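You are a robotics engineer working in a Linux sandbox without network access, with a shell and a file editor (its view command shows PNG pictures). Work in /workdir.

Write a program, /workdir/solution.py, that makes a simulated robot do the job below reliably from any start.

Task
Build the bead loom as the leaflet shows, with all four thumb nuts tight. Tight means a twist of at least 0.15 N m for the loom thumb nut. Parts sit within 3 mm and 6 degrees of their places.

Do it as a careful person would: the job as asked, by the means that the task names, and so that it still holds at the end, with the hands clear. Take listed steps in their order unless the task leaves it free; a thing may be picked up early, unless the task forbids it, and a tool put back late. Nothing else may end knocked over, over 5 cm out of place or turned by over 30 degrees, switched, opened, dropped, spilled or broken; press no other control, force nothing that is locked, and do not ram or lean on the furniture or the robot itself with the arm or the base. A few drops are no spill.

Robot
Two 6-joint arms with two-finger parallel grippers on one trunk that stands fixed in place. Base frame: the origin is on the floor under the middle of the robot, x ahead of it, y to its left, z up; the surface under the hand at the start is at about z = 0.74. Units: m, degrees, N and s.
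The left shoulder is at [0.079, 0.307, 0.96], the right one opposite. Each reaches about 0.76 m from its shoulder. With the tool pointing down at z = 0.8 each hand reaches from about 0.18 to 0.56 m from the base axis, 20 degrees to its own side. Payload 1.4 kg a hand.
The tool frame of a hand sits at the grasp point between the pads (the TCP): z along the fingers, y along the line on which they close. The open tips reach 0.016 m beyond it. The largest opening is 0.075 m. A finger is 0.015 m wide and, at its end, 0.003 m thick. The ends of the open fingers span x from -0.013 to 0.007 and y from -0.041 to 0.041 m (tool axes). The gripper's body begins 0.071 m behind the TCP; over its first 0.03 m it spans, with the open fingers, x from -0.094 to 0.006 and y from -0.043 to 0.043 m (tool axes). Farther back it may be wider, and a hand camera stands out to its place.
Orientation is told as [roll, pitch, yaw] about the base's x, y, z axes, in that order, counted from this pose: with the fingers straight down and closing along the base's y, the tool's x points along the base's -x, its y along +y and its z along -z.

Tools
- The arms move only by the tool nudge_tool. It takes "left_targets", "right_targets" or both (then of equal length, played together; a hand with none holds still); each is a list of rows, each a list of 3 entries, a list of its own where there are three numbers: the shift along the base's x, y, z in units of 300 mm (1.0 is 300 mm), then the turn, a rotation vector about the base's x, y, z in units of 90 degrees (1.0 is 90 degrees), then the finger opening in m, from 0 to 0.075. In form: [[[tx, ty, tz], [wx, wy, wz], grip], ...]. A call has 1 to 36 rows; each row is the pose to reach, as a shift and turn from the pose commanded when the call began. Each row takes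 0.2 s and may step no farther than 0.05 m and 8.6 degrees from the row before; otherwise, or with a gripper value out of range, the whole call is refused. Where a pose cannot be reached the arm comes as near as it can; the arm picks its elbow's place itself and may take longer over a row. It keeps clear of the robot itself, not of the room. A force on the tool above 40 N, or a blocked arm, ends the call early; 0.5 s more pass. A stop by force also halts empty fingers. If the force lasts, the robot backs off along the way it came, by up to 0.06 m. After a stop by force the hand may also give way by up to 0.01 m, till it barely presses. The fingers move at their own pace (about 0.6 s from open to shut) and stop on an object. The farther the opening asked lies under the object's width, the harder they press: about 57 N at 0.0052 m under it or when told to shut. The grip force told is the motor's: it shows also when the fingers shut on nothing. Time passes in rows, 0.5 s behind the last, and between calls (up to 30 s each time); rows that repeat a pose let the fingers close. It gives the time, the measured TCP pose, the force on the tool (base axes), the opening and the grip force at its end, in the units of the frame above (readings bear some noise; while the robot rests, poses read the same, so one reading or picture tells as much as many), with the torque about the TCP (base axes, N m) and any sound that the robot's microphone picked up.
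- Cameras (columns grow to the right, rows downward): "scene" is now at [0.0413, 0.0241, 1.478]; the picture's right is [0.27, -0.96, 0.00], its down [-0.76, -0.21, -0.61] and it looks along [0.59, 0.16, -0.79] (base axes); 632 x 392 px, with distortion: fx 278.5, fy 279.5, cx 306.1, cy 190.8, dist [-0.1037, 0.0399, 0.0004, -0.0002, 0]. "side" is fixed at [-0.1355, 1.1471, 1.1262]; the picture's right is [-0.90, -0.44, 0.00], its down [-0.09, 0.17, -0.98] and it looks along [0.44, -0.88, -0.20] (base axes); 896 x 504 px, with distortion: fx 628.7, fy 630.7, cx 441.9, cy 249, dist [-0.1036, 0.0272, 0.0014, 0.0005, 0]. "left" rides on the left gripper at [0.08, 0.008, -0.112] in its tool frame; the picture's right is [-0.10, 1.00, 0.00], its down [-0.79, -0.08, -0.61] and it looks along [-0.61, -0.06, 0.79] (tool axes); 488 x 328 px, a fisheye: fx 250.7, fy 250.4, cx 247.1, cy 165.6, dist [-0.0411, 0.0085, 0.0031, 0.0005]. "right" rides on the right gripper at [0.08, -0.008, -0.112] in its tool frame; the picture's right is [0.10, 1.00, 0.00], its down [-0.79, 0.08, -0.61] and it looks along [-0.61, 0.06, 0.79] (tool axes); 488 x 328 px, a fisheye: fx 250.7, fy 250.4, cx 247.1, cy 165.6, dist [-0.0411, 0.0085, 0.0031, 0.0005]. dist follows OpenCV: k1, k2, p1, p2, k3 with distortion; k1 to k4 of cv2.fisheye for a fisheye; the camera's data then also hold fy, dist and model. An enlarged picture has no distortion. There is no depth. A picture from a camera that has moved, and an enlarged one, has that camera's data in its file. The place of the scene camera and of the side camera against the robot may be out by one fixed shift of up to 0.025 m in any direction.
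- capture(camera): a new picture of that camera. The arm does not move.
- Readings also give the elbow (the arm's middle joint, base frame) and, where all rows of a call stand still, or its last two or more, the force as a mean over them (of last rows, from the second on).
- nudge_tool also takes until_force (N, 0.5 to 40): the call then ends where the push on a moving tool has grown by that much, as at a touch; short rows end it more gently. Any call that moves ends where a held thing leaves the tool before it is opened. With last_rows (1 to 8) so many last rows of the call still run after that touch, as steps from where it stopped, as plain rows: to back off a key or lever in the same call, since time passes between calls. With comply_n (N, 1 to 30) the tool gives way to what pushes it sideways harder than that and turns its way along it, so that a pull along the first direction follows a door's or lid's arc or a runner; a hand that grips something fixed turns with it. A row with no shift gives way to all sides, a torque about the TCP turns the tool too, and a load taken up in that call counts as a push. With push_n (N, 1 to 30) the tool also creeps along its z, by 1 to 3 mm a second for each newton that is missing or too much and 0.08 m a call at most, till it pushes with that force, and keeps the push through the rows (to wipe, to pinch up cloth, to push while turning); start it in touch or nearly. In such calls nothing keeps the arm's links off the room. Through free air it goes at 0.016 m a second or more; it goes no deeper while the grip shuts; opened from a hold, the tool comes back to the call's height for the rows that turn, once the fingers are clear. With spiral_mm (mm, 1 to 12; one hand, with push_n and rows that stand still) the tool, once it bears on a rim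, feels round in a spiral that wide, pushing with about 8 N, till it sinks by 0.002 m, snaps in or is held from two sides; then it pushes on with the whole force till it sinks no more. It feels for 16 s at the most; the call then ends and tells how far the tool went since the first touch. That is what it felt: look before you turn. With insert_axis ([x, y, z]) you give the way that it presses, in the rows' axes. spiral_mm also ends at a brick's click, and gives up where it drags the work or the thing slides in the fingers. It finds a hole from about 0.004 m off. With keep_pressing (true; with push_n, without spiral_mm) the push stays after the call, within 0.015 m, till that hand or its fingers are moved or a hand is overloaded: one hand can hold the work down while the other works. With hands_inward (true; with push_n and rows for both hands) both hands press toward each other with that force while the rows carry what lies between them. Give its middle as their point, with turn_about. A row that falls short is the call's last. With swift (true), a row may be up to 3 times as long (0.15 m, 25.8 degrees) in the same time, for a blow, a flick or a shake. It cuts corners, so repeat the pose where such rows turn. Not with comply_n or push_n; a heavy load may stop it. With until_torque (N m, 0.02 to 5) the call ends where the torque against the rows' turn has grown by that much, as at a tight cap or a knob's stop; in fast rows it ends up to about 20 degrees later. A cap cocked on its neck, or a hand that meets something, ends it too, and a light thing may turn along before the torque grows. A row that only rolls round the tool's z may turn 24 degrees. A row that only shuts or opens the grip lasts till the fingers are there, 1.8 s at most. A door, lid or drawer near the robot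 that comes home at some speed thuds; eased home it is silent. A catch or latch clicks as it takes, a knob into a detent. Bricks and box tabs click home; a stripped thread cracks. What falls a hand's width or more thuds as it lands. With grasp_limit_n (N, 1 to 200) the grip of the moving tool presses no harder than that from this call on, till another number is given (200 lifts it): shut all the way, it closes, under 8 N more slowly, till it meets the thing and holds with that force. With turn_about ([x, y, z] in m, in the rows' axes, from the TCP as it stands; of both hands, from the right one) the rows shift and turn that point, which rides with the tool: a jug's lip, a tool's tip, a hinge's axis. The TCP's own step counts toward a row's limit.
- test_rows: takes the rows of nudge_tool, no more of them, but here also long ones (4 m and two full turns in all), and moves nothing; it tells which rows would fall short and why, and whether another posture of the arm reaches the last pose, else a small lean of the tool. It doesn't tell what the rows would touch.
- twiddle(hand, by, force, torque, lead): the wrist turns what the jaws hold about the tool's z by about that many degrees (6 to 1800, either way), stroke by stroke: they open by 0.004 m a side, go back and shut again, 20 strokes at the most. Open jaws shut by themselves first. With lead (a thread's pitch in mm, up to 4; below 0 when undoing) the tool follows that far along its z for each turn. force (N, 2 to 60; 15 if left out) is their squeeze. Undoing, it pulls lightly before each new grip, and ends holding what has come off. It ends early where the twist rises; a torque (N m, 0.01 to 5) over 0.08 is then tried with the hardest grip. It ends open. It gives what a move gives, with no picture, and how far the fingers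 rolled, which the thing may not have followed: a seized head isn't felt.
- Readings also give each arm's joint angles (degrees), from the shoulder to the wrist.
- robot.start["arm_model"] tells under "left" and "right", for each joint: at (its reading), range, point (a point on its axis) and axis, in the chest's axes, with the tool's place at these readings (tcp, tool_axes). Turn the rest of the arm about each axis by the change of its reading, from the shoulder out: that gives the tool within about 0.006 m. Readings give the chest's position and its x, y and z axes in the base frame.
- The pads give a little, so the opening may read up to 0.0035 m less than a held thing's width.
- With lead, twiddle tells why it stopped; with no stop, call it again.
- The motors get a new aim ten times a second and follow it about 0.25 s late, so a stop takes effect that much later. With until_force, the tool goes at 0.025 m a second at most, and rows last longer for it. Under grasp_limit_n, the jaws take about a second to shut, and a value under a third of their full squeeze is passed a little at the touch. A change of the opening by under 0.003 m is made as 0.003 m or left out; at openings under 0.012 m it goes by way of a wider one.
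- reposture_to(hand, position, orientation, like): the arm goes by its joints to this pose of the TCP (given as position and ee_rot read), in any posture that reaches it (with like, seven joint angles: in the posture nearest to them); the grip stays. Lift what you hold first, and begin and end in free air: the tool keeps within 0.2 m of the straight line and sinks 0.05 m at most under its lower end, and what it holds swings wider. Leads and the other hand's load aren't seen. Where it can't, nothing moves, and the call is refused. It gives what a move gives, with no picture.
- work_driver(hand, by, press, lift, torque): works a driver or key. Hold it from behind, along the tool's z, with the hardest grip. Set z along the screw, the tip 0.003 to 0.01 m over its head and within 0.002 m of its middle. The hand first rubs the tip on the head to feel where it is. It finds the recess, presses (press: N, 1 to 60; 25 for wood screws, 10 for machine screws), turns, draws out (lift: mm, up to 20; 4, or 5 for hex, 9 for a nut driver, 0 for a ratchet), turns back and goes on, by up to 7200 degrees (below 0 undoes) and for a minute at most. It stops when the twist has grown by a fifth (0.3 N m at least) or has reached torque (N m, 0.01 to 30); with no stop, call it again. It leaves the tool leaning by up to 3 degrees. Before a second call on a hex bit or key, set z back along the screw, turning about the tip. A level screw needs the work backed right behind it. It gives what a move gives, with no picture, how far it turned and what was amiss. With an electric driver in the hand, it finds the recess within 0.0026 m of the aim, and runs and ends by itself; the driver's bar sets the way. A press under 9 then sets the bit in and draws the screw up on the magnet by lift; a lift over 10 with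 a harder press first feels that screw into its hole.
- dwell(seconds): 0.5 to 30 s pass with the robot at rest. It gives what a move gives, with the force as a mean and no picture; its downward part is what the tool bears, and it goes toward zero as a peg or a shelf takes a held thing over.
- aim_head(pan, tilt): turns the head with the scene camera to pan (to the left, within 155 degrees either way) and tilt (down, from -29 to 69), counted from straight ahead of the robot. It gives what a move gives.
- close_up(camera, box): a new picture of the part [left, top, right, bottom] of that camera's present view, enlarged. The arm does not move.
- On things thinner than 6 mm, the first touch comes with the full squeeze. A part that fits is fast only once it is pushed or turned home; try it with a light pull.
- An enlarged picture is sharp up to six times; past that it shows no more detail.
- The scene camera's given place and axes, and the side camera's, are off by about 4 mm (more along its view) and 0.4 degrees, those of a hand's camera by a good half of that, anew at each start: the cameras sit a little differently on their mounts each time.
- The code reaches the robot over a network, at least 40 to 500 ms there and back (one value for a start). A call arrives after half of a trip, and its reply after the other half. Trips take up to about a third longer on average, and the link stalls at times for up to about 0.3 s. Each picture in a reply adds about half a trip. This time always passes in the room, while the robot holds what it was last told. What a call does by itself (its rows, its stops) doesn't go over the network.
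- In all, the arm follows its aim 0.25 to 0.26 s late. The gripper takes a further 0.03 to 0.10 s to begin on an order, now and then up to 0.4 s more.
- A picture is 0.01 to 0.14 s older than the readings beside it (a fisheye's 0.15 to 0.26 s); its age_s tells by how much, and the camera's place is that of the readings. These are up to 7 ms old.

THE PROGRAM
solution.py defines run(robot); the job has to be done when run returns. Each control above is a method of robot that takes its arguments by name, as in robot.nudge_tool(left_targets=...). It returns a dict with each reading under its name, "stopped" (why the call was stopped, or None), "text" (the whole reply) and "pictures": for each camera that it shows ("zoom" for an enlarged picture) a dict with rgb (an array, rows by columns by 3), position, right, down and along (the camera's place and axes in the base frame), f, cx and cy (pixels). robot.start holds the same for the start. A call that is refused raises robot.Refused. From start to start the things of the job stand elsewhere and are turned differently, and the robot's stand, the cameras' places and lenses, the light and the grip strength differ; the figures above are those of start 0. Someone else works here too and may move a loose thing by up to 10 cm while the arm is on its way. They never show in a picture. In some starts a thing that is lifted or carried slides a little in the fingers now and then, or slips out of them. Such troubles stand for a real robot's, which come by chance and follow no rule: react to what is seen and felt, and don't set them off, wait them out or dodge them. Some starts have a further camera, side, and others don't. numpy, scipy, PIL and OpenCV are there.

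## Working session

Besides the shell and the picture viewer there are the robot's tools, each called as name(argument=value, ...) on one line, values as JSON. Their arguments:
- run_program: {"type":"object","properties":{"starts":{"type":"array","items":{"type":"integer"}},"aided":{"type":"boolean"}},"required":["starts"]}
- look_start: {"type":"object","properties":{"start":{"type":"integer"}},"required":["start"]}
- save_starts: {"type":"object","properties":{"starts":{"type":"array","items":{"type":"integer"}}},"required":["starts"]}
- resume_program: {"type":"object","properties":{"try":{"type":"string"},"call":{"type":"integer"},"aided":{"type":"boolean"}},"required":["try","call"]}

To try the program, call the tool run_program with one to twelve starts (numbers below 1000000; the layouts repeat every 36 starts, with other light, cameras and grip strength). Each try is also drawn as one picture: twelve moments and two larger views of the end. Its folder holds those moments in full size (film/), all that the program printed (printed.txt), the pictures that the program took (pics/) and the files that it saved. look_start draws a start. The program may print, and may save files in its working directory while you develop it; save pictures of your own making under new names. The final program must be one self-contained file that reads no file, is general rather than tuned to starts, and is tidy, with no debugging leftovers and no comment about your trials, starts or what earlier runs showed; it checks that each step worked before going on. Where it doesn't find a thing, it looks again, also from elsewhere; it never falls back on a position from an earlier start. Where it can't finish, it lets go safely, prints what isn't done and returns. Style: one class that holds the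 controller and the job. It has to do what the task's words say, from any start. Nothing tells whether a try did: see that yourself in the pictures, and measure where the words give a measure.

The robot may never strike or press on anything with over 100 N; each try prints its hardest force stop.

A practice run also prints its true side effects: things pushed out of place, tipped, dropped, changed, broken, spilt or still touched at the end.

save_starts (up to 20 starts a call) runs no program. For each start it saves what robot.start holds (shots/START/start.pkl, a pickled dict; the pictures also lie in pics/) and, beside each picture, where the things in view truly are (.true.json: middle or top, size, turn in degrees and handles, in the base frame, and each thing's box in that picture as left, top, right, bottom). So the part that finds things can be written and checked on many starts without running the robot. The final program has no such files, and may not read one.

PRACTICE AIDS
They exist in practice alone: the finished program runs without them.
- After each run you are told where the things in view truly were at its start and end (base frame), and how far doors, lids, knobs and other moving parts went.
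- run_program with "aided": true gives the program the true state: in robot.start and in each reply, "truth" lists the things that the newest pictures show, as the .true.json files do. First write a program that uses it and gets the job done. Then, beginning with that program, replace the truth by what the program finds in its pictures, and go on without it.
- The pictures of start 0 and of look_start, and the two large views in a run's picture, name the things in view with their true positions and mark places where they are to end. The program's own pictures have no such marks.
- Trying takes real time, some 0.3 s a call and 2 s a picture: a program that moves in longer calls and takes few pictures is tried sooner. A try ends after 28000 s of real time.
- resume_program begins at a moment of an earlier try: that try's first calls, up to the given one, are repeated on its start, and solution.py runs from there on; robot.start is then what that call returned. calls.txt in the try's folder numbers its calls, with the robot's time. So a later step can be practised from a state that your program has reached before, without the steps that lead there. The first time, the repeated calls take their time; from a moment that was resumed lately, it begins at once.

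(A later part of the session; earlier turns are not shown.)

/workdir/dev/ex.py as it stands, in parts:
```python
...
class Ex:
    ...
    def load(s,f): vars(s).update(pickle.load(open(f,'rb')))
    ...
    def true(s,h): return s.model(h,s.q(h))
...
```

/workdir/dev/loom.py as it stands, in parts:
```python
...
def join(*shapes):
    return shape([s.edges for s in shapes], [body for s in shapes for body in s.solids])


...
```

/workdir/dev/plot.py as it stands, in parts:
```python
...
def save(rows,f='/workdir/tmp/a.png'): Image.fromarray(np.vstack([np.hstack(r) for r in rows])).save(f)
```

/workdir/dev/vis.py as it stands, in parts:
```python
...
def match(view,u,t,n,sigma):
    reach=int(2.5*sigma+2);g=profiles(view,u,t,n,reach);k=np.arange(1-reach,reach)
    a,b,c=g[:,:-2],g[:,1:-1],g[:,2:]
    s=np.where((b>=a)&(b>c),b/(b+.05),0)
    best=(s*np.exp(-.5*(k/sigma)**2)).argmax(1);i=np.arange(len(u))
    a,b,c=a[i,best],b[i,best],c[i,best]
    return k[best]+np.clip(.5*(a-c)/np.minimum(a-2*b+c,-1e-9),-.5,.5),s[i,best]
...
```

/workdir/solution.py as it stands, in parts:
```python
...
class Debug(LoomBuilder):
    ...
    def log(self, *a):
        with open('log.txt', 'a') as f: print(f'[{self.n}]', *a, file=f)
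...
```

```bash
cd /workdir && python3 -c "
from PIL import Image
ims=[Image.open(f'runs/033_start55/s{n:04d}.jpg') for n in (42,725,742)]
w,h=ims[0].size
o=Image.new('RGB',(w,int(h*.62)*3))
for i,im in enumerate(ims): o.paste(im.crop((0,int(h*.38),w,h)),(0,i*int(h*.62)))
o.thumbnail((1300,2000)); o.save('tmp/o.png')
"; awk '$1>=726 && $1<=736' runs/033_start55/motion.txt | cut -c1-200
```

```text
726 1 0 0 15 0.384208 -1.163426 -0.597267 0.033015 -0.135676 -0.507623 0.2933 0.1733 0.8246 -0.9 -14.0 -2.3 0.5 0.2 0.9
728 1 0 0 3 0.017584 0.008095 -0.116595 0.004397 0.001672 0.009266 0.2973 0.1736 0.7896 -0.6 -14.1 -1.9 -0.1 0.1 0.6
729 1 0 0 2 0.005485 0.000878 0.003993 0.002116 0.001244 -0.003058 0.2957 0.1743 0.788 -0.2 -13.4 -2.0 -1.3 0.2 -0.7
730 1 0 0 2 0.01782 -0.007105 0.015625 -0.008677 -0.016291 0.000172 0.3001 0.1739 0.7905 -0.5 -14.3 -1.9 0.0 1.5 -1.0
731 1 0 0 2 -0.019303 0.005488 -0.010821 0.00165 0.012709 0.003008 0.2985 0.1738 0.7905 -0.5 -14.1 -1.7 1.3 -1.3 -0.3
732 1 0 0 6 -0.00582 -0.000246 -0.076945 0.002379 0.004408 -0.00668 0.2978 0.1747 0.7688 -0.5 -14.1 -2.0 0.4 -0.3 0.3
733 1 0 0 1 0 0 0 0 0 0 0.2971 0.1752 0.7681 -0.5 -13.8 -2.0 -0.6 -0.7 -0.3
734 1 0 1 2 0.011859 -0.00872 0.084444 -0.001164 -0.008727 0.001854 0.298 0.174 0.7915 -0.4 -13.9 -2.2 0.5 0.2 -0.3
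735 1 1 1 18 0.367132 -0.192877 0.226173 -0.430238 0.545427 0.740293 0.3017 0.1661 0.8653 -3.8 -10.6 3.0 -1.8 1.3 -0.2
736 1 0 0 14 -0.421251 1.18449 0.464789 0.013534 0.10893 0.451963 0.1774 0.522 1.002 1.1 -1.8 43.3 -0.7 -0.3 0.4
```

View /workdir/tmp/o.png

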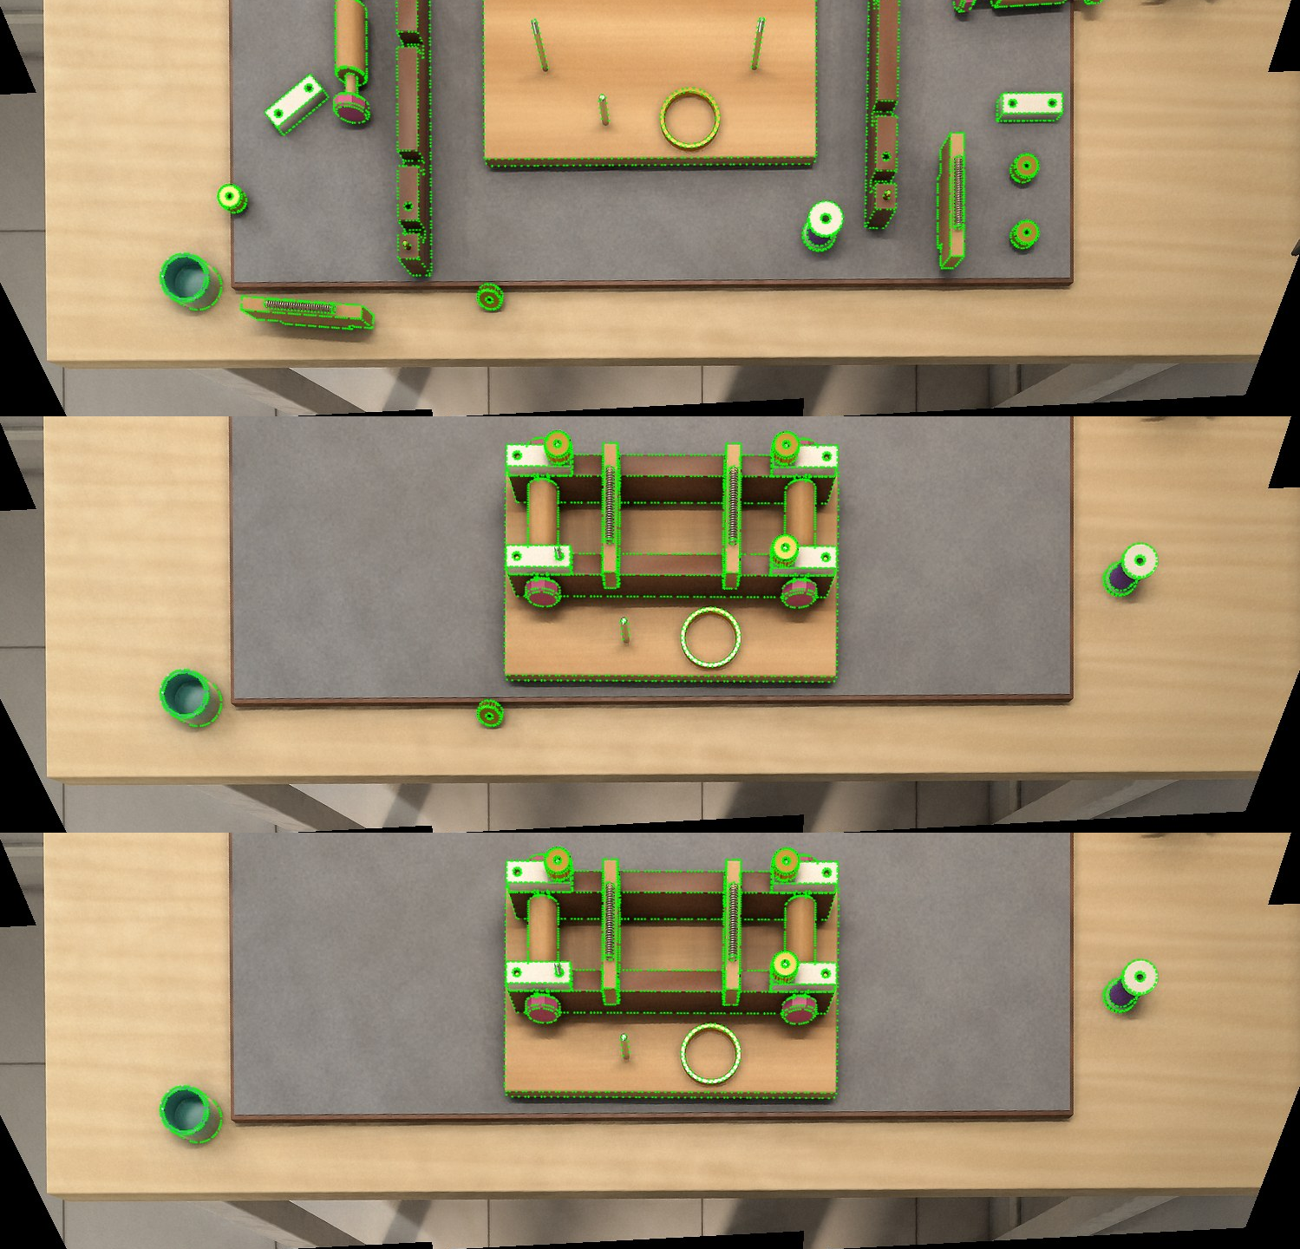

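```bash
cd /workdir && ls shots | tr '\n' ' '; ls shots/0 shots/0/pics; python3 - <<'E'
import json,glob
f=sorted(glob.glob('/workdir/shots/0/**/*.true.json',recursive=True))
print(f); d=json.load(open(f[0])); print(str(d)[:900])
E
cat tmp/pl.sh; ls dev tmp/*.py | tr '\n' ' '
```

```text
0 1 10 11 12 13 14 15 16 17 18 19 2 3 4 5 6 7 8 9 shots/0:
pics
start.pkl

shots/0/pics:
000_left.json
000_left.png
000_left.true.json
000_right.json
000_right.png
000_right.true.json
000_scene.json
000_scene.png
000_scene.true.json
000_side.json
000_side.png
000_side.true.json
['/workdir/shots/0/pics/000_left.true.json', '/workdir/shots/0/pics/000_right.true.json', '/workdir/shots/0/pics/000_scene.true.json', '/workdir/shots/0/pics/000_side.true.json']
{'time_s': 0.0, 'things': [{'name': 'loom base', 'centre': [0.513, -0.018, 0.788], 'size': [0.3, 0.184, 0.076], 'yaw': -90.0, 'tilt': 0, 'foot_top_z': [0.75, 0.826], 'box': [19, 169, 128, 268]}, {'name': 'side rail', 'centre': [0.463, 0.194, 0.772], 'size': [0.28, 0.018, 0.045], 'yaw': 0.0, 'tilt': 0, 'foot_top_z': [0.75, 0.795], 'box': [94, 110, 145, 194]}, {'name': 'warp roller', 'centre': [0.528, 0.252, 0.764], 'size': [0.029, 0.131, 0.029], 'yaw': -90.0, 'tilt': 0, 'foot_top_z': [0.75, 0.779], 'box': [189, 214, 197, 236]}, {'name': 'spring comb', 'centre': [0.301, 0.24, 0.76], 'size': [0.012, 0.108, 0.041], 'yaw': -178.0, 'tilt': 0, 'foot_top_z': [0.74, 0.78], 'box': [91, 79, 161, 114]}, {'name': 'side rail', 'centre': [0.476, -0.229, 0.772], 'size': [0.28, 0.018, 0.045], 'yaw': -175.0, 'tilt': 0, 'foot_top_z': [0.75, 0.795], 'box': [-15, 165, 56, 251]}, {'name': 'warp roller', 'cent
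cd /workdir;export OMP_NUM_THREADS=1 OPENBLAS_NUM_THREADS=1;python3 tmp/plan_all.py 0 1 2 3 4 5 6 7 > tmp/o1.txt 2>&1 & python3 tmp/plan_all.py 8 9 13 15 16 17 18 19 > tmp/o2.txt 2>&1; wait; cat tmp/o1.txt tmp/o2.txt
tmp/b1.py tmp/crop.py tmp/d1.py tmp/d2.py tmp/e.py tmp/e1.py tmp/e2.py tmp/e3.py tmp/e4.py tmp/e5.py tmp/e9a.py tmp/e9b.py tmp/ed1.py tmp/ed2.py tmp/f1.py tmp/f2.py tmp/g1.py tmp/gc.py tmp/h1.py tmp/k1.py tmp/k2.py tmp/k3.py tmp/l1.py tmp/lg.py tmp/lint.py tmp/m1.py tmp/m2.py tmp/m3.py tmp/m4.py tmp/m5.py tmp/m6.py tmp/m7.py tmp/m9.py tmp/mont.py tmp/n1.py tmp/n2.py tmp/n3.py tmp/n4.py tmp/n5.py tmp/n6.py tmp/o1.py tmp/o2.py tmp/on1.py tmp/p1.py tmp/p2.py tmp/p3.py tmp/p4.py tmp/p5.py tmp/p6.py tmp/p7.py tmp/plan_all.py tmp/q1.py tmp/q10.py tmp/q11.py tmp/q12.py tmp/q13.py tmp/q2.py tmp/q3.py tmp/q4.py tmp/q5.py tmp/q6.py tmp/q7.py tmp/q8.py tmp/q9.py tmp/r1.py tmp/r10.py tmp/r11.py tmp/r2.py tmp/r3.py tmp/r4.py tmp/r5.py tmp/r6.py tmp/r7.py tmp/r8.py tmp/r9.py tmp/raw.py tmp/s1.py tmp/s2.py tmp/s3.py tmp/s4.py tmp/s5.py tmp/s6.py tmp/st.py tmp/t1.py tmp/t2.py tmp/t3.py tmp/t4.py tmp/t5.py  dev: __pycache__ data.py dbg.py debug.py ex.py kin.py loom.py models.py pk.py plot.py rb.py replay.py vis.py 
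```

```bash
cd /workdir && cat dev/debug.py | cut -c1-240; cat build.py
```

```text
# ============================================================ DEV ONLY
import sys, pickle, time, os, traceback, json
from PIL import Image
np.set_printoptions(precision=1, suppress=True, linewidth=200)
_cfg = json.load(open('/workdir/dev/cfg.json'))
_fits = []
_fit = fit
def fit(views, s, expected, deviation, others=(), start=None, scatter=4.):
    r = _fit(views, s, expected, deviation, others, start, scatter)
    if hasattr(views[0], 'q'):
        _fits.append((Record(**vars(views[0])), s, expected, others, r))
    return r
def _draw(view, items, im=None, col=(0, 255, 0)):
    im = view.rgb.copy() if im is None else im
    for s, T, others in items:
        for u in visible_edges(view, s, T, others).pixels:
            cv2.circle(im, tuple(int(v) for v in np.rint(u * 8)), 5, col, -1, cv2.LINE_AA, 3)
    return im
def _d(A, B): return step_to(A, B) / spread(1, 1)
_sits = sits
def sits(k, T, goal):
    r = _sits(k, T, goal)
    with open('log.txt', 'a') as f: print('[0]   sits', r, (point(T, k.middle) - point(goal, k.middle)) * 1000, _d(closest_same(k, goal, T), T)[3:], file=f)
    return r
class Done(BaseException): pass
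class Debug(LoomBuilder):
    n = 0; steps = 0; last = None
    def log(self, *a):
        with open('log.txt', 'a') as f: print(f'[{self.n}]', *a, file=f)
    def call(self, control, **kw):
        before = self.reading
        r = super().call(control, **kw); self.n += 1
        if control == 'nudge_tool':
            for a in self.arms:
                rows = kw.get(a.name + '_targets')
                if rows:
                    with open('motion.txt', 'a') as f: print(self.n, a.side, int(bool(r['stopped']) or 'push_n' in kw), int(a.load is not None), len(rows), *np.round(np.r_[rows[-1][0], rows[-1][1]], 6).tolist(), *r[a.name + '_position'], *r
        if r.get('truth'): self.truth = r['truth']
        if r.get('stopped'): self.log('  stop', {k: v for k, v in kw.items() if 'targets' not in k}, r['stopped'][:60])
        if 'spiral_mm' in kw: self.log('  spiral', [l for l in r['text'].split('\n') if not l.startswith(('left_', 'right_', 'chest', 'head', 't:'))])
        return r
    def shot(self, tag, first):
        if not _fits: return ''
        groups = {}
        for f in _fits: groups.setdefault(id(f[1]), []).append(f)
        out = []; im = self.last[1] if self.last and self.last[0] == self.n else None
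        for fs in groups.values():
            v, s, e, o, r = max(fs, key=lambda f: f[4].gain)
            im = _draw(v, [(s, r.T, o)], im, (0, 255, 0) if tag == 'world' else (255, 0, 0))
            out.append(f's{r.score:.2f} n{r.count:.0f} {_d(e, r.T)}')
        self.last = (self.n, im); Image.fromarray(im).save(f'v{self.n:04d}.jpg', quality=90); _fits.clear()
        self.log('  ' + tag, *out)
    def take_bearings(self, arm, view, *a, **k):
        self.shot('held', 0); ok = super().take_bearings(arm, view, *a, **k); self.shot('world', 0); return ok
    def find_near(self, *a):
        try: return super().find_near(*a)
        finally: self.shot('near', 0)
    def study_load(self, arm, s):
        try: super().study_load(arm, s)
        finally: self.shot('held', 0)
    def find_mount(self, arm):
        super().find_mount(arm); self.shot('mount', 0)
    def calibrate_arm(self, arm):
        super().calibrate_arm(arm); self.log('error', arm.name, arm.error)
    def settle(self, arm, goal, *a, **k):
        n = self.n; super().settle(arm, goal, *a, **k); self.log('  settle', self.n - n, _d(goal, self.tool(arm)))
    def feel(self, arm, goal, *a):
        left = super().feel(arm, goal, *a)
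        self.log('  feel', f'{left*1000:.1f}', _d(goal, self.tool(arm)), self.reading[arm.name + '_wrist_force']); return left
    def grip(self, arms, opening, **k):
        super().grip(arms, opening, **k)
        if opening == 0: self.log('  shut', [self.width(a) for a in arms])
    def play(self, paths, **k):
        r = super().play(paths, **k)
        f = sys._getframe(1)
        if f.f_code.co_name == 'dip':
            L = f.f_back.f_locals; a = paths[0][0]; d = (L['height']() - L['entry']) * 1000
            self.log('  dip' if 'i' in L else '  gauge', L.get('i', L.get('side')), 'in' if d < -2.5 else 'ON', f'{d:.1f}', ((point(self.tool(a) @ a.load.T, L['k'].middle) - point(L['goal'], L['k'].middle)) * 1000)[:2], self.reading[a.name 
        if 'until_torque' in k:
            a = paths[0][0]; self.log('  stroke', k['until_torque'], int(np.abs(paths[0][1] - self.joints(a)).sum(1).argmin()), '/', len(paths[0][1]), self.reading[a.name + '_moment'], self.reading[a.name + '_wrist_force'])
        return r
    def carry(self, part, move):
        if np.isfinite(move.cost):
            k = KINDS[part.kind]; T = move.start @ k.grasps.tools[move.grasp]; G = move.goal @ k.grasps.tools[move.grasp]
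            self.log('CARRY', part.kind, part.T[:3, 3] * 1000, '->', move.place if move.place is not None else move.goal[:3, 3] * 1000, move.arm.name,
                     f'cost {move.cost:.1f} tilt {angle(T[:3,2],-Z):.0f} grasp', k.grasps.tools[move.grasp][:3, 3] * 1000, 'q', joints_for(move.arm, T).round(), joints_for(move.arm, G).round())
        super().carry(part, move)
    def bring_base(self):
        self.log('BASE', self.scene.base[:3, 3] * 1000); super().bring_base()
    def tighten(self, nut):
        self.log('TIGHTEN', nut.place); super().tighten(nut)
    def zoom(self, camera, window):
        p = super().zoom(camera, window)
        if camera == 'scene': self.pics = (getattr(self, 'pics', []) + [p])[-6:]
        return p
    def survey(self):
        if self.steps and getattr(self, 'resumed', False): self.resumed = False; return
        old = list(self.scene.parts) if self.scene else []
        super().survey(); S = self.scene; v = overhead_view(self.pics, S.head, S.middle)
        Image.fromarray(_draw(v, [(BASE, S.base, solids_of(S)[len(BOARD.solids) + len(BASE.solids):])] + [(KINDS[p.kind].shape, p.T, solids_of(S, p)) for p in S.parts])).save(f's{self.n:04d}.jpg', quality=88)
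        self.log('SURVEY t', round(self.reading['t']), len(S.parts), 'base', S.base[:3, 3] * 1000, (Rotation.from_matrix(S.base[:3, :3]).as_euler('xyz', degrees=True)),
                 'gone', [(p.kind, p.place) for p in old if not any(p is q for q in S.parts)],
                 'new', [f'{p.kind}{p.T[:3,3]*1000}m{p.merit:.2f}' for p in S.parts if old and not any(p is q for q in old)])
        self.steps += 1
        pickle.dump({k: v for k, v in vars(self).items() if k not in ('robot', 'reading', 'pics', 'last')}, open(f'state{self.n}.pkl', 'wb'))
        if self.steps > _cfg.get('steps', 99) or self.undone() and self.undone()[0][0] == _cfg.get('until') or self.troubles >= _cfg.get('troubles', 99): raise Done()
    troubles = 0
    shoved = False
    def shove(self):
        global plan_base
        S = self.scene; rng = np.random.default_rng(int(abs(self.robot.start['left_position'][0] * 1e4 + self.robot.start['right_position'][1] * 1e5)))
        stage = rng.choice([4, 8, 10, 12, 13, 14, 14, 15]); n = sum(p.place is not None for p in S.parts)
        if self.shoved or n < stage or len(self.tight) < sum(p.place is not None and p.kind == 'nut' for p in S.parts): return False
        self.shoved = True; side = rng.choice([-1, 1])
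        for d in ((.06, .03 * side), (.06, -.03 * side), (.06, 0), (.04, 0)):
            goal = shifted(turn(Z, 90 * np.sign(S.base[1, 0]) + 5 * side), [S.base[0, 3] + d[0], S.base[1, 3] + d[1], BOARD_TOP])
            sweep = footprint(BASE, [S.base, goal], .012) & ~footprint(BASE, [S.base], .004)
            if not any(sweep[cells_of(apply(p.T, KINDS[p.kind].shape.edges[::3, :3]))].any() for p in S.parts if p.place is None):
                self.log('SHOVE', n, goal[:3, 3] * 1000); real = plan_base; plan_base = lambda scene: Record(goal=goal, sweep=sweep, in_way=[])
                try: self.bring_base()
                finally: plan_base = real
                return True
        return False
    def advance(self):
        try: _cfg.get('shove') and self.shove() or super().advance()
        except Exception as e:
            self.troubles += 1
            self.log('SETBACK', repr(e)[:200])
            if not isinstance(e, RuntimeError): self.log(traceback.format_exc())
            raise
def run(robot):
    if robot.start.get('pictures') and robot.start['t'] == 0: d = Debug(robot)
    else:
        d = Debug.__new__(Debug); vars(d).update(pickle.load(open(_cfg['state'], 'rb')))
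        d.robot, d.reading, d.resumed, d.steps, d.troubles = robot, robot.start, True, 1, 0
        if 'left_position' not in d.reading: d.reading = robot.dwell(seconds=.5); d.n += 1
        vars(d.scene).setdefault('phantoms', [])
        for a in d.arms: vars(a).setdefault('q', d.motors(a))
    try: d.build()
    except Done: pass
    import resource; d.log('END', resource.getrusage(0).ru_maxrss // 1024, 'MB', round(time.process_time()), 's cpu')
"""python3 build.py [final] [key=value ...]  -> dev/loom.py, solution.py"""
import glob,sys,json
s=''.join(open(f).read() for f in sorted(glob.glob('/workdir/src/*.py'))).rstrip()+'\n'
open('/workdir/dev/loom.py','w').write(s)
if 'final' in sys.argv: open('/workdir/solution.py','w').write(s)
elif 'debug' in sys.argv:
    cfg={k:(int(v) if v.isdigit() else v) for k,v in (a.split('=') for a in sys.argv[1:] if '=' in a)}
    open('/workdir/solution.py','w').write(s+open('/workdir/dev/debug.py').read().replace("json.load(open('/workdir/dev/cfg.json'))",repr(cfg)))
```

```bash
cd /workdir && cat > tmp/u1.py <<'E'
import re,glob,numpy as np,json
# moves by someone: a CARRY followed by "does not lie" and a new part of the same kind
nums=lambda s:np.array([float(x) for x in re.findall(r'-?\d+\.?\d*',s)])
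n=0
for d in sorted(glob.glob('runs/0[23]*_start*')):
    try: L=open(d+'/log.txt').read().split('\n')
    except: continue
    n+=1; last=None
    for i,l in enumerate(L):
        m=re.match(r'\[(\d+)\] CARRY (\w+) \[([^\]]*)\]',l)
        if m: last=(m.group(2),nums(m.group(3)),m.group(1),i)
        if 'SURVEY' in l and last and any('does not lie as it was seen' in x or 'does not show what' in x for x in L[last[3]:i]) and not any('shut' in x for x in L[last[3]:i]):
            for k,p in re.findall(r"'(\w+)\[([^\]]*)\]m",l):
                p=nums(p)
                if k==last[0] and 20<np.linalg.norm(p-last[1])<130:
                    r=lambda p:min(np.linalg.norm(p-[79,s*307,960]) for s in(-1,1))
                    print(d[5:],last[2],k,last[1].round(),p.round(),round(np.linalg.norm(p-last[1])),round(r(last[1])),round(r(p)))
        if 'SURVEY' in l: last=None
print(n)
R=[]
for s in range(20):
    for t in json.load(open(f'shots/{s}/pics/000_scene.true.json'))['things']:
        p=np.array(t['centre'])*1000;R.append((round(min(np.linalg.norm(p-[79,q*307,960]) for q in(-1,1))),t['name'],s))
print([r for r in sorted(R)[::-1] if any(w in r[1] for w in('nut','block','comb','spool','dish','roller'))][:25])
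E
python3 tmp/u1.py | cut -c1-900
```

```text
020_start0 42 spool [ 347. -143.  750.] [353. -88. 750.] 55 378 409
020_start6 218 roller [ 635. -233.  765.] [ 635. -180.  765.] 53 594 603
024_start5 215 roller [560. 300. 767.] [613. 328. 765.] 60 518 569
029_start18 183 roller [634. 319. 765.] [577. 323. 765.] 57 588 535
029_start19 362 block [ 440. -243.  750.] [ 448. -172.  750.] 72 422 446
032_start20 795 dish [318. 110. 750.] [332.  50. 750.] 61 374 417
032_start22 164 roller [ 518. -247.  765.] [ 468. -194.  765.] 72 484 450
032_start25 192 roller [ 712. -330.  761.] [ 765. -325.  755.] 54 664 717
033_start36 42 spool [ 354. -138.  750.] [383. -67. 750.] 77 385 440
033_start38 458 block [472. 304. 750.] [465. 358. 750.] 54 446 442
033_start42 42 spool [ 492. -106.  750.] [470. -53. 750.] 57 505 511
033_start44 403 block [ 724. -348.  749.] [ 805. -386.  740.] 90 680 763
033_start44 491 block [ 796. -378.  767.] [ 777. -364.  767.] 24 746 726
033_start44 500 block [ 796. -378.  767.] [ 777. -364.  767.] 23 746 726
033_start44 509 block [ 796. -378.  767.] [ 777. -364.  767.] 23 746 726
033_start44 518 block [ 796. -378.  767.] [ 777. -364.  767.] 23 745 726
033_start44 527 block [ 796. -378.  767.] [ 777. -364.  767.] 24 746 726
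033_start44 559 block [ 796. -378.  767.] [ 777. -364.  767.] 23 746 726
033_start44 568 block [ 777. -364.  767.] [ 796. -378.  767.] 24 726 745
033_start44 577 block [ 796. -378.  767.] [ 777. -364.  767.] 24 745 726
033_start44 586 block [ 796. -378.  767.] [ 777. -364.  767.] 23 746 726
033_start44 595 block [ 777. -364.  767.] [ 796. -378.  767.] 23 726 745
033_start44 604 block [ 777. -364.  767.] [ 796. -378.  767.] 24 726 746
033_start50 61 nut [402. 118. 740.] [387.  79. 740.] 41 434 442
033_start52 42 spool [ 371. -150.  750.] [392. -56. 750.] 96 393 452
033_start59 644 nut [498. 381. 750.] [491. 327. 750.] 55 474 463
51
[(693, 'bearing block', 8), (679, 'warp roller', 15), (678, 'warp roller', 5), (676, 'warp roller', 10), (673, 'warp roller', 12), (673, 'bearing block', 8), (664, 'bearing block', 18), (663, 'warp roller', 11), (657, 'bearing block', 5), (655, 'bearing block', 6), (654, 'warp roller', 5), (653, 'bearing block', 6), (645, 'bearing block', 18), (643, 'bearing block', 5), (630, 'warp roller', 3), (629, 'bearing block', 15), (624, 'warp roller', 14), (624, 'warp roller', 3), (623, 'bearing block', 14), (618, 'bearing block', 3), (617, 'warp roller', 10), (617, 'bearing block', 10), (614, 'bearing block', 8), (612, 'bearing block', 7), (610, 'bearing block', 2)]
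```

```bash
cd /workdir && cat > tmp/u2.py <<'E'
import re,glob,numpy as np,collections
nums=lambda s:np.array([float(x) for x in re.findall(r'-?\d+\.?\d*',s)])
S=[]
for d in sorted(glob.glob('runs/029_start*')+glob.glob('runs/03[23]_start*')):
    L=open(d+'/log.txt').read().split('\n'); cur=None
    for l in L:
        m=re.match(r'\[(\d+)\] CARRY (\w+) \[([^\]]*)\] -> (\d) (\w+) cost (\S+) tilt (\d+) grasp \[([^\]]*)\] q \[([^\]]*)\] \[([^\]]*)\]',l)
        if m: cur=dict(run=d[5:],call=m.group(1),kind=m.group(2),place=m.group(4),arm=m.group(5),tilt=int(m.group(7)),grasp=nums(m.group(8)),q=nums(m.group(10)),dips=[],end='ok');S.append(cur)
        elif 'CARRY' in l or 'SURVEY' in l: cur=None
        elif cur:
            m=re.match(r'\[\d+\]\s+dip (\d+) (\w+) (\S+) \[([^\]]*)\]',l)
            if m: cur['dips'].append((m.group(2),float(m.group(3)),nums(m.group(4))))
            if 'SETBACK' in l: cur['end']=l.split("('")[-1][:45]
import pickle;pickle.dump(S,open('tmp/dips.pkl','wb'))
for k in 'rail roller comb block nut dish spool'.split():
    c=collections.Counter(len(s['dips']) for s in S if s['kind']==k and s['dips'])
    print(k,sorted(c.items()))
for s in S:
    if len(s['dips'])>5: print(s['run'],s['call'],s['kind'],s['place'],s['arm'],s['tilt'],s['grasp'],s['q'],len(s['dips']),''.join(d[0][0] for d in s['dips']),s['dips'][-1][2],s['end'])
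print(collections.Counter(s['end'] for s in S))
E
python3 tmp/u2.py | cut -c1-420
```

```text
rail [(1, 50), (2, 2), (3, 5), (4, 3), (5, 2), (7, 1), (10, 1), (16, 2)]
roller [(1, 50), (2, 12), (3, 1), (4, 1), (16, 1)]
comb [(1, 58), (2, 4), (4, 1), (5, 1)]
block [(1, 93), (2, 11), (3, 9), (4, 5), (5, 3), (6, 1), (7, 1), (8, 1), (12, 1), (16, 3)]
nut [(1, 88), (2, 16), (3, 9), (4, 2), (5, 4), (6, 1), (7, 1), (11, 1), (16, 3)]
dish [(1, 27), (5, 1), (16, 1)]
spool [(1, 22), (2, 4), (3, 2)]
029_start10 375 block 3 left 25 [-24.5   0.   18.5] [-46.  62.  48.  50. -16. -38.] 8 OOOOOOOi [-0.8 -1.7] ok
029_start11 577 nut 0 left 5 [-0.6  0.  20.1] [-19.  55.  58.  65.  -6.  96.] 16 OOOOiOOOOOOOOOOO [-1.8 -3.4] the nut does not go into its place')
029_start14 423 nut 0 left 0 [-1.5  0.  20. ] [-17.  52.  62.  63.  -3.  93.] 16 OOOOOOOOOOOOOOOO [-0.2 -5.5] the nut does not go into its place')
029_start14 606 nut 1 right 5 [-0.6  0.  20.1] [ 19.  56.  57.  65.   5. -95.] 11 iiiiiiiiiii [ 1.8 -3.4] ok
029_start14 875 nut 2 left 0 [-1.5  0.  20. ] [-26.  45.  76.  57.  -3.  11.] 16 OOOOiOOOiiiiiiii [-3.3 -0.5] the nut does not go into its place')
029_start19 678 nut 2 left 15 [10.1  0.  21.4] [ -9.  50.  83.  61. -36.  63.] 6 OOOOOi [ 1.1 -1.2] ok
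032_start23 502 nut 0 left 5 [-0.6  0.  20.1] [-17.  53.  62.  64.  -6.  96.] 7 OOOOOOi [0.1 1.6] ok
032_start25 329 block 3 left 25 [-24.5   0.   18.5] [-16.  41.  85.  42. -26. -72.] 16 OOOOOOOOOOOOOOOO [ 1.  -4.4] the block does not go into its place')
032_start25 484 block 1 left 30 [-17.5   0.   19.5] [-19.  25. 112.  28. -30. -68.] 12 OOOOOOOOOOOi [0.5 2.4] ok
032_start39 266 block 0 right 20 [-23.4   0.   19.1] [ 25.  27. 107.  35.  18.  63.] 16 OOOOOOOOOOOOOOOi [ 0.8 -2.5] ok
032_start39 790 dish 0 left 20 [-5.7  0.  23.2] [-29.  61.  57.  45.   5.  13.] 16 iOiiiiOOOiOOOOiO [ 0.7 -4.9] the dish does not go into its place')
032_start45 144 rail 1 right 10 [-2.6  0.  30.1] [41. 58. 59. 58.  7. 48.] 16 OOOOOOOOOOOOOOOO [-1.1 -3.4] the rail does not go into its place')
032_start45 425 block 1 right 15 [ 0.  -5.2 -7.6] [ 24.  53.  62.  53.  -7. -24.] 6 iiiiii [ 2.9 -1.8] ok
032_start47 171 rail 1 left 15 [-3.1  0.  29.9] [-40.  52.  70.  46. -11. -46.] 7 OOOOOOi [-1.8  1.9] ok
033_start38 63 rail 0 left 34 [-35.    0.   28.5] [-24.  64.  51.  49. -32. -65.] 16 OOOOOOOOOOOOOOOO [ 0.4 -4.4] the rail does not go into its place')
033_start38 546 block 2 left 25 [-15.5   0.   18.5] [-21.  32. 101.  36. -23. -68.] 7 OOOOOOi [-0.2  2.7] ok
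033_start42 147 rail 0 right 25 [-4.1  0.  29.3] [31. 62. 53. 52. 19. 56.] 10 OOOOOOOOOi [-1.5  2.8] ok
033_start44 307 block 0 left 45 [ 0.  11.3 18.2] [-31.  30. 114. -10.  21.  23.] 16 OOOOOOOOOOOOOOOO [ 0.3 -5.1] the block does not go into its place')
033_start59 153 roller 1 right 34 [ 6.1  0.  -6.1] [ 32.  30. 116.  -3. -18. -23.] 16 iiOOOiiiiiiiiOOO [ 1.8 -2. ] the roller does not go into its place')
Counter({'ok': 496, "the block does not lie as it was seen')": 8, "the nut does not lie as it was seen')": 8, "the dish does not lie as it was seen')": 5, "the nut left the fingers')": 4, 'the hand camera does not show what is expecte': 4, "the nut does not go into its place')": 3, "the roller does not lie as it was seen')": 3, 'the fingers did not close on the block as exp': 2, "the rail left the fingers')": 2, "the
```

```bash
cd /workdir && awk '/^\[153\] CARRY/,/SETBACK/' runs/033_start59/log.txt | sed 's/  */ /g' | cut -c1-150 | grep -v settle | head -70; awk '/^\[63\] CARRY/,/SETBACK/' runs/033_start38/log.txt | sed 's/  */ /g' | cut -c1-150 | grep -v settle | head -40
```

```text
[153] CARRY roller [ 724.2 -273.1 765.7] -> 1 right cost 2.8 tilt 34 grasp [ 6.1 0. -6.1] q [ 4. 74. 37. 30. -1. 3.] [ 32. 30. 116. -3. -18. -23.]
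[155] world s0.51 n297 [ 5.2 -0.5 -1.4 -0.3 -0.5 -0.2]
[155] near s0.44 n214 [-0.5 -0.1 -0.2 -0.1 0.7 0.2]
[161] feel 3.0 [ 5.8 1.6 7.1 0.2 -2. 0.2] [-5.8, -0.4, -0.4]
[166] shut [0.0244]
[169] held s0.32 n184 [-5. -0.4 -0.2 -0.2 1.3 -0.5] s0.33 n183 [-0.9 -0. 0.9 -0. -0.1 -0. ]
[169] world s0.51 n283 [-18.2 -10.1 -16.4 -1.4 2.8 0.1]
[171] held s0.31 n183 [-0.9 -0.2 0.9 0.1 -0.1 0.1]
[171] world s0.52 n195 [16.9 10.8 17.9 1.5 -2.6 -0.5]
[176] dip 0 in -3.9 [-6.5 -2.4] [-0.7, -0.7, 0.8]
[177] stop {'until_force': 8} stopped in row 5 (right hand): the force on the tool changed
[178] stop {'until_force': 8} stopped in row 2 (right hand): the force on the tool changed
[179] stop {'until_force': 8} stopped in row 3 (right hand): the force on the tool changed
[179] feel 16.2 [-0.6 1. 16.2 0.3 -0.3 0. ] [0.6, 1.1, 0.4]
[180] held s0.32 n183 [-0.5 -0.2 0.6 0.1 0. 0.1]
[180] world s0.50 n210 [ 0.8 -0.4 0.6 -0.2 -0.3 0. ]
[0] sits False [-7.8 -0.9 12.3] [0. 1.4 0.2]
[184] dip 1 in -7.6 [-7.1 -2.3] [-0.8, 0.7, 0.4]
[185] stop {'until_force': 8} stopped in row 4 (right hand): the force on the tool changed
[186] stop {'until_force': 8} stopped in row 3 (right hand): the force on the tool changed
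[187] stop {'until_force': 8} stopped in row 3 (right hand): the force on the tool changed
[187] feel 16.3 [-1. 0.5 16.3 0.4 -0.1 -0. ] [0.3, 0.5, -0.2]
[188] held s0.31 n182 [-0.2 -0.2 0.3 0.2 0.1 0.2]
[188] world s0.48 n211 [ 0.3 -0.7 0. -0. 0.1 -0.1]
[0] sits False [-8.3 -0.9 13.1] [0. 1. 0.4]
[192] dip 2 ON 0.6 [-6.7 -3.3] [-5.8, -0.6, 6.6]
[196] dip 3 ON 0.3 [-2.5 -2.2] [-5.0, -0.9, 4.5]
[199] held s0.42 n180 [-1.1 0.1 0.6 0.1 -0.9 0.2]
[199] world s0.50 n242 [ 2.1 -0.2 1.1 -0.1 -0.1 0.1]
[202] dip 4 ON 3.6 [3.8 2.6] [-2.9, -1.8, 4.8]
[206] dip 5 in -4.8 [ 2.8 -0.4] [0.3, -0.3, -0.2]
[207] stop {'until_force': 8} stopped in row 6 (right hand): the force on the tool changed
[208] stop {'until_force': 8} stopped in row 3 (right hand): the force on the tool changed
[209] stop {'until_force': 8} stopped in row 4 (right hand): the force on the tool changed
[209] feel 11.2 [ 2.8 1.6 11.3 0.3 -0.6 -0.1] [-0.3, 0.9, -0.1]
[210] held s0.32 n179 [ 1.4 0.3 -1.4 0.1 -1.6 0.3] s0.41 n179 [ 1.1 -0.1 -1.7 0.1 0.2 0.1]
[210] world s0.50 n210 [-1.5 1.4 -0.9 0. -0. 0.1]
[0] sits False [ 0.9 -0.3 11.5] [-0. -0.8 -0.4]
[213] dip 6 in -5.7 [-0.8 2.8] [1.8, 0.0, 0.3]
[214] stop {'until_force': 8} stopped in row 5 (right hand): the force on the tool changed
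[215] stop {'until_force': 8} stopped in row 3 (right hand): the force on the tool changed
[216] stop {'until_force': 8} stopped in row 3 (right hand): the force on the tool changed
[216] feel 13.7 [ 0.8 -1.8 13.7 -0.3 -0.6 -0.3] [-0.5, 0.4, 0.9]
[217] held s0.41 n181 [ 1.1 -0.1 -1.7 0.1 0.2 0.1]
[217] world s0.47 n216 [-0.4 1.1 0.1 -0. -0.1 0.3]
[0] sits False [ 1. -0.3 10.8] [ 0. -0.2 -0.7]
[220] dip 7 in -6.7 [-2.6 -2.7] [0.2, 0.4, -0.4]
[221] stop {'until_force': 8} stopped in row 6 (right hand): the force on the tool changed
[222] stop {'until_force': 8} stopped in row 2 (right hand): the force on the tool changed
[223] stop {'until_force': 8} stopped in row 3 (right hand): the force on the tool changed
[223] feel 14.3 [ 3.2 1.4 14.4 0.8 -1. -0.3] [-0.2, 0.2, 0.3]
[224] held s0.41 n179 [ 1.1 -0.1 -1.7 0.1 0.2 0.1]
[224] world s0.48 n212 [ 0.1 -1.1 -0.2 0.2 0.1 -0. ]
[0] sits False [ 1.1 -0.2 11.9] [-0. -1. -0.4]
[227] held s0.41 n179 [ 1.2 -0. -1.8 0.1 0.2 0.1] s0.43 n179 [ 0.5 -0. -0.8 0. 0.1 0. ]
[227] world s0.51 n243 [-0.1 -0.2 0.4 -0.3 -0.2 -0.3]
[230] dip 8 in -7.0 [ 0.5 -0.3] [0.2, -0.6, 0.3]
[231] stop {'until_force': 8} stopped in row 6 (right hand): the force on the tool changed
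[232] stop {'until_force': 8} stopped in row 2 (right hand): the force on the tool changed
[233] stop {'until_force': 8} stopped in row 3 (right hand): the force on the tool changed
[233] feel 12.9 [-0.6 0.2 12.9 0.3 -0.2 -0.2] [0.0, -0.7, 1.1]
[234] held s0.42 n180 [ 0.4 -0.1 -0.6 0. 0.2 0. ]
[234] world s0.48 n216 [ 0.1 -0.1 -0.6 0.2 0.1 0.1]
[0] sits False [ 0.5 -0. 10.5] [ 0. 0.5 -0.2]
[238] dip 9 in -5.3 [-3.7 0.6] [0.4, 0.6, 0.0]
[239] stop {'until_force': 8} stopped in row 6 (right hand): the force on the tool changed
[240] stop {'until_force': 8} stopped in row 4 (right hand): the force on the tool changed
[241] stop {'until_force': 8} stopped in row 3 (right hand): the force on the tool changed
[241] feel 15.5 [ 3.1 0.5 15.6 0.1 -1. -0.3] [-0.1, -0.1, 0.7]
[242] held s0.42 n180 [ 0.3 -0.1 -0.5 0.1 0.2 0.1]
[63] CARRY rail [448.5 194.3 750.9] -> 0 left cost 2.3 tilt 34 grasp [-35. 0. 28.5] q [-21. 26. 128. -7. 12. 16.] [-24. 64. 51. 49. -32. -65.]
[65] world s0.54 n296 [ 0.6 0.3 -1.9 -0. 0.2 0. ]
[65] near s0.59 n202 [-1.1 0.1 -0.4 0.2 0.3 0.1]
[69] feel 1.1 [-2.9 1. 1. 0.2 0.1 -0. ] [0.7, -0.2, 0.3]
[72] shut [0.0174]
[75] held s0.54 n155 [ 0.2 0.1 -0.7 -0.1 0.2 0.3]
[75] world s0.62 n184 [-1. -3.2 1.2 -0.3 -0.3 -0.4]
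[77] held s0.54 n156 [ 0.2 0.1 -0.6 -0.1 0.2 0.3]
[77] world s0.62 n184 [ 0.2 1.1 -0.2 0.1 -0.2 0.3]
[82] dip 0 ON -1.2 [ 3. -1.2] [2.3, -1.0, 0.8]
[86] dip 1 ON -1.7 [2.5 1.1] [1.5, -0.7, 0.0]
[90] dip 2 ON -1.1 [ 3.1 -2.6] [0.1, 0.2, 1.2]
[94] dip 3 ON -1.5 [4.5 1.1] [0.2, -0.2, -0.3]
[97] held s0.54 n155 [-0.3 0. -0.2 -0.1 0.3 0.3]
[97] world s0.62 n184 [-0.2 0.3 0.2 -0.1 0. 0. ]
[100] dip 4 ON -1.3 [-0.1 -1.9] [1.6, -0.9, -0.1]
[104] dip 5 ON -1.7 [ 4.6 -2.1] [-0.1, -0.2, 0.9]
[107] dip 6 ON -2.0 [1.1 2.5] [2.3, -0.8, 0.2]
[111] dip 7 ON -1.4 [-0. -3.6] [-3.4, 0.3, 1.7]
[114] held s0.54 n157 [-1.6 -0.1 1.6 -0.2 0.3 0.3] s0.55 n155 [ 0. -0. 0.1 -0.1 0. 0.1]
[114] world s0.63 n181 [ 0.5 0.8 -0.3 -0. -0. 0.1]
[117] dip 8 ON -1.1 [4.2 1.5] [4.2, -1.4, 1.7]
[121] dip 9 ON -1.1 [-1.2 0.8] [-1.5, 1.2, -0.6]
[125] dip 10 ON -1.7 [ 1.1 -4.4] [-0.2, -0.3, 1.8]
[129] dip 11 ON -0.5 [2.2 3.5] [0.4, -0.5, -1.0]
[132] held s0.54 n156 [ 0.8 0. -1. -0.1 0.3 0.1]
[132] world s0.63 n180 [-0.4 -0.6 0.1 0.1 0.1 -0.1]
[135] dip 12 ON -1.2 [-1.5 -2.1] [0.9, -0.6, 1.0]
[139] dip 13 ON -1.4 [ 6.2 -0.1] [2.9, -0.3, 1.0]
[143] dip 14 ON -1.8 [-1.4 2.6] [0.7, -0.3, 1.7]
[146] dip 15 ON -1.1 [ 0.4 -4.4] [2.7, -0.3, 2.0]
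[147] SETBACK RuntimeError('the rail does not go into its place')
```

```bash
cd /workdir && python3 - <<'E'
from PIL import Image
ims=[Image.open(f'runs/033_start59/v{n:04d}.jpg') for n in (169,180,210,234)]
w,h=ims[0].size;print(w,h)
o=Image.new('RGB',(w*2,h*2))
for i,im in enumerate(ims): o.paste(im,((i%2)*w,(i//2)*h))
o.thumbnail((1500,1500)); o.save('tmp/o.png')
E
awk '/^\[153\] CARRY/,/^\[330/' runs/033_start59/log.txt | sed 's/  */ /g' | cut -c1-190 | grep -v settle | tail -n +95 | head -40; awk '$1>=229 && $1<=234' runs/033_start59/motion.txt | cut -c1-200
```

```text
488 488
[266] feel 14.3 [ 2.9 2.4 14.4 0.8 -0.7 0. ] [0.3, 0.6, 0.7]
[267] held s0.42 n179 [ 0.3 -0.1 -0.6 0.1 0.2 0.1]
[267] world s0.50 n212 [-0.4 0.1 -0.2 0.1 -0.1 0. ]
[0] sits False [ 0.6 -0.6 11.6] [ 0. -0.4 -0.4]
[271] dip 13 ON -0.3 [ 1.9 -0.7] [-1.9, 0.2, 3.4]
[275] dip 14 ON 0.4 [-1.7 3.6] [-1.0, -0.3, 6.2]
[279] dip 15 ON -1.5 [ 1.8 -2. ] [0.4, 0.8, 0.5]
[280] SETBACK RuntimeError('the roller does not go into its place')
[283] stop {'until_force': 6} stopped in row 5 (right hand): the force on the tool changed
[283] feel -0.0 [-6.4 -0.2 2. 0.2 1.6 -0.3] [4.9, -0.2, 1.5]
[292] SURVEY t 498 16 base [459.1 1. 748.7] [ 1.5 -0.2 -90.9] gone [('roller', None)] new ['roller[ 717.7 -273.5 765.5]m0.93']
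[292] CARRY roller [ 717.7 -273.5 765.5] -> 1 right cost 3.7 tilt 34 grasp [ 5. 0. -4.5] q [ 4. 71. 43. 27. -1. 3.] [ 27. 27. 124. -15. -5. -25.]
[294] world s0.50 n302 [ 4.2 -1. -2. -0.2 -0.3 -0.2]
[294] near s0.45 n223 [-0.6 -0.1 -0.1 -0.1 0.7 0.1]
[299] feel -0.4 [-0.6 1.4 -0.4 0.1 0.1 0.1] [-1.9, -0.2, -0.1]
[300] shut [0.0247]
[303] held s0.39 n184 [-3.7 -0. 1.3 0.1 0.2 0.2] s0.40 n186 [ 0.4 -0.1 0.7 0. -0.3 0. ]
[303] world s0.50 n260 [ 0.1 0.4 -0.5 0.2 0.1 -0. ]
[305] held s0.42 n186 [-0.7 -0.2 1.1 -0.1 -0.3 -0.1]
[305] world s0.50 n235 [ 0.8 -1. 0.3 0.1 0.2 -0.1]
[308] dip 0 ON -0.9 [-0. -0.2] [-2.3, 0.2, 2.9]
[311] dip 1 in -5.1 [-1.1 0.7] [-0.1, -0.5, 0.1]
[312] feel 2.8 [-0. 0.1 2.8 -0.1 0.1 0. ] [-1.2, -0.9, 2.5]
[313] held s0.37 n183 [-0.3 -0.1 0.7 -0.1 -0.3 -0.1]
[313] world s0.45 n226 [-0.7 0.8 -0.7 0.1 -0. -0. ]
[0] sits True [-0.4 -0.1 0.7] [ 0. 0. -0.]
[322] SURVEY t 548 16 base [459.4 1.1 748.7] [ 1.5 -0.3 -90.8] gone [] new []
[322] SHOVE 4 [519.4 -28.9 750. ]
[322] BASE [459.4 1.1 748.7]
[324] world s0.51 n276 [ 0.5 0.3 -0.3 0. 0.2 -0. ]
[326] feel -0.5 [ 0.3 0.5 -0.5 0. 0.2 -0.1] [-0.3, 0.1, 0.5]
[328] world s0.45 n261 [ 0.1 -1.9 0.7 0.2 0.7 0.2]
[330] feel 0.2 [ 1.6 -0.2 0.3 0.1 -0.1 -0.1] [-0.2, -0.4, 1.3]
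229 -1 0 1 2 0.004262 0.004025 0.0146 0.006854 -0.005654 -0.003658 0.4468 -0.0866 0.8362 -0.1 -41.2 3.3 0.2 0.0 -0.4
230 -1 0 1 3 -0.009199 -0.008163 -0.043956 -0.006302 0.008786 0.000363 0.4456 -0.0879 0.827 -0.5 -40.6 3.4 0.2 -0.6 0.3
231 -1 1 1 6 -0.002229 -0.006967 -0.076784 -0.004914 0.006912 -4e-06 0.4456 -0.0876 0.8189 -0.3 -40.6 3.1 0.5 -0.8 0.3
232 -1 1 1 4 -0.002434 -0.004989 -0.05545 -0.002758 0.003879 -1e-06 0.4459 -0.0881 0.8189 -0.2 -40.7 3.0 -0.2 2.1 0.7
233 -1 1 1 4 -0.002451 -0.00498 -0.055305 -0.002751 0.003882 -1e-06 0.4458 -0.0881 0.8189 -0.1 -40.8 2.9 0.0 -0.7 1.1
```

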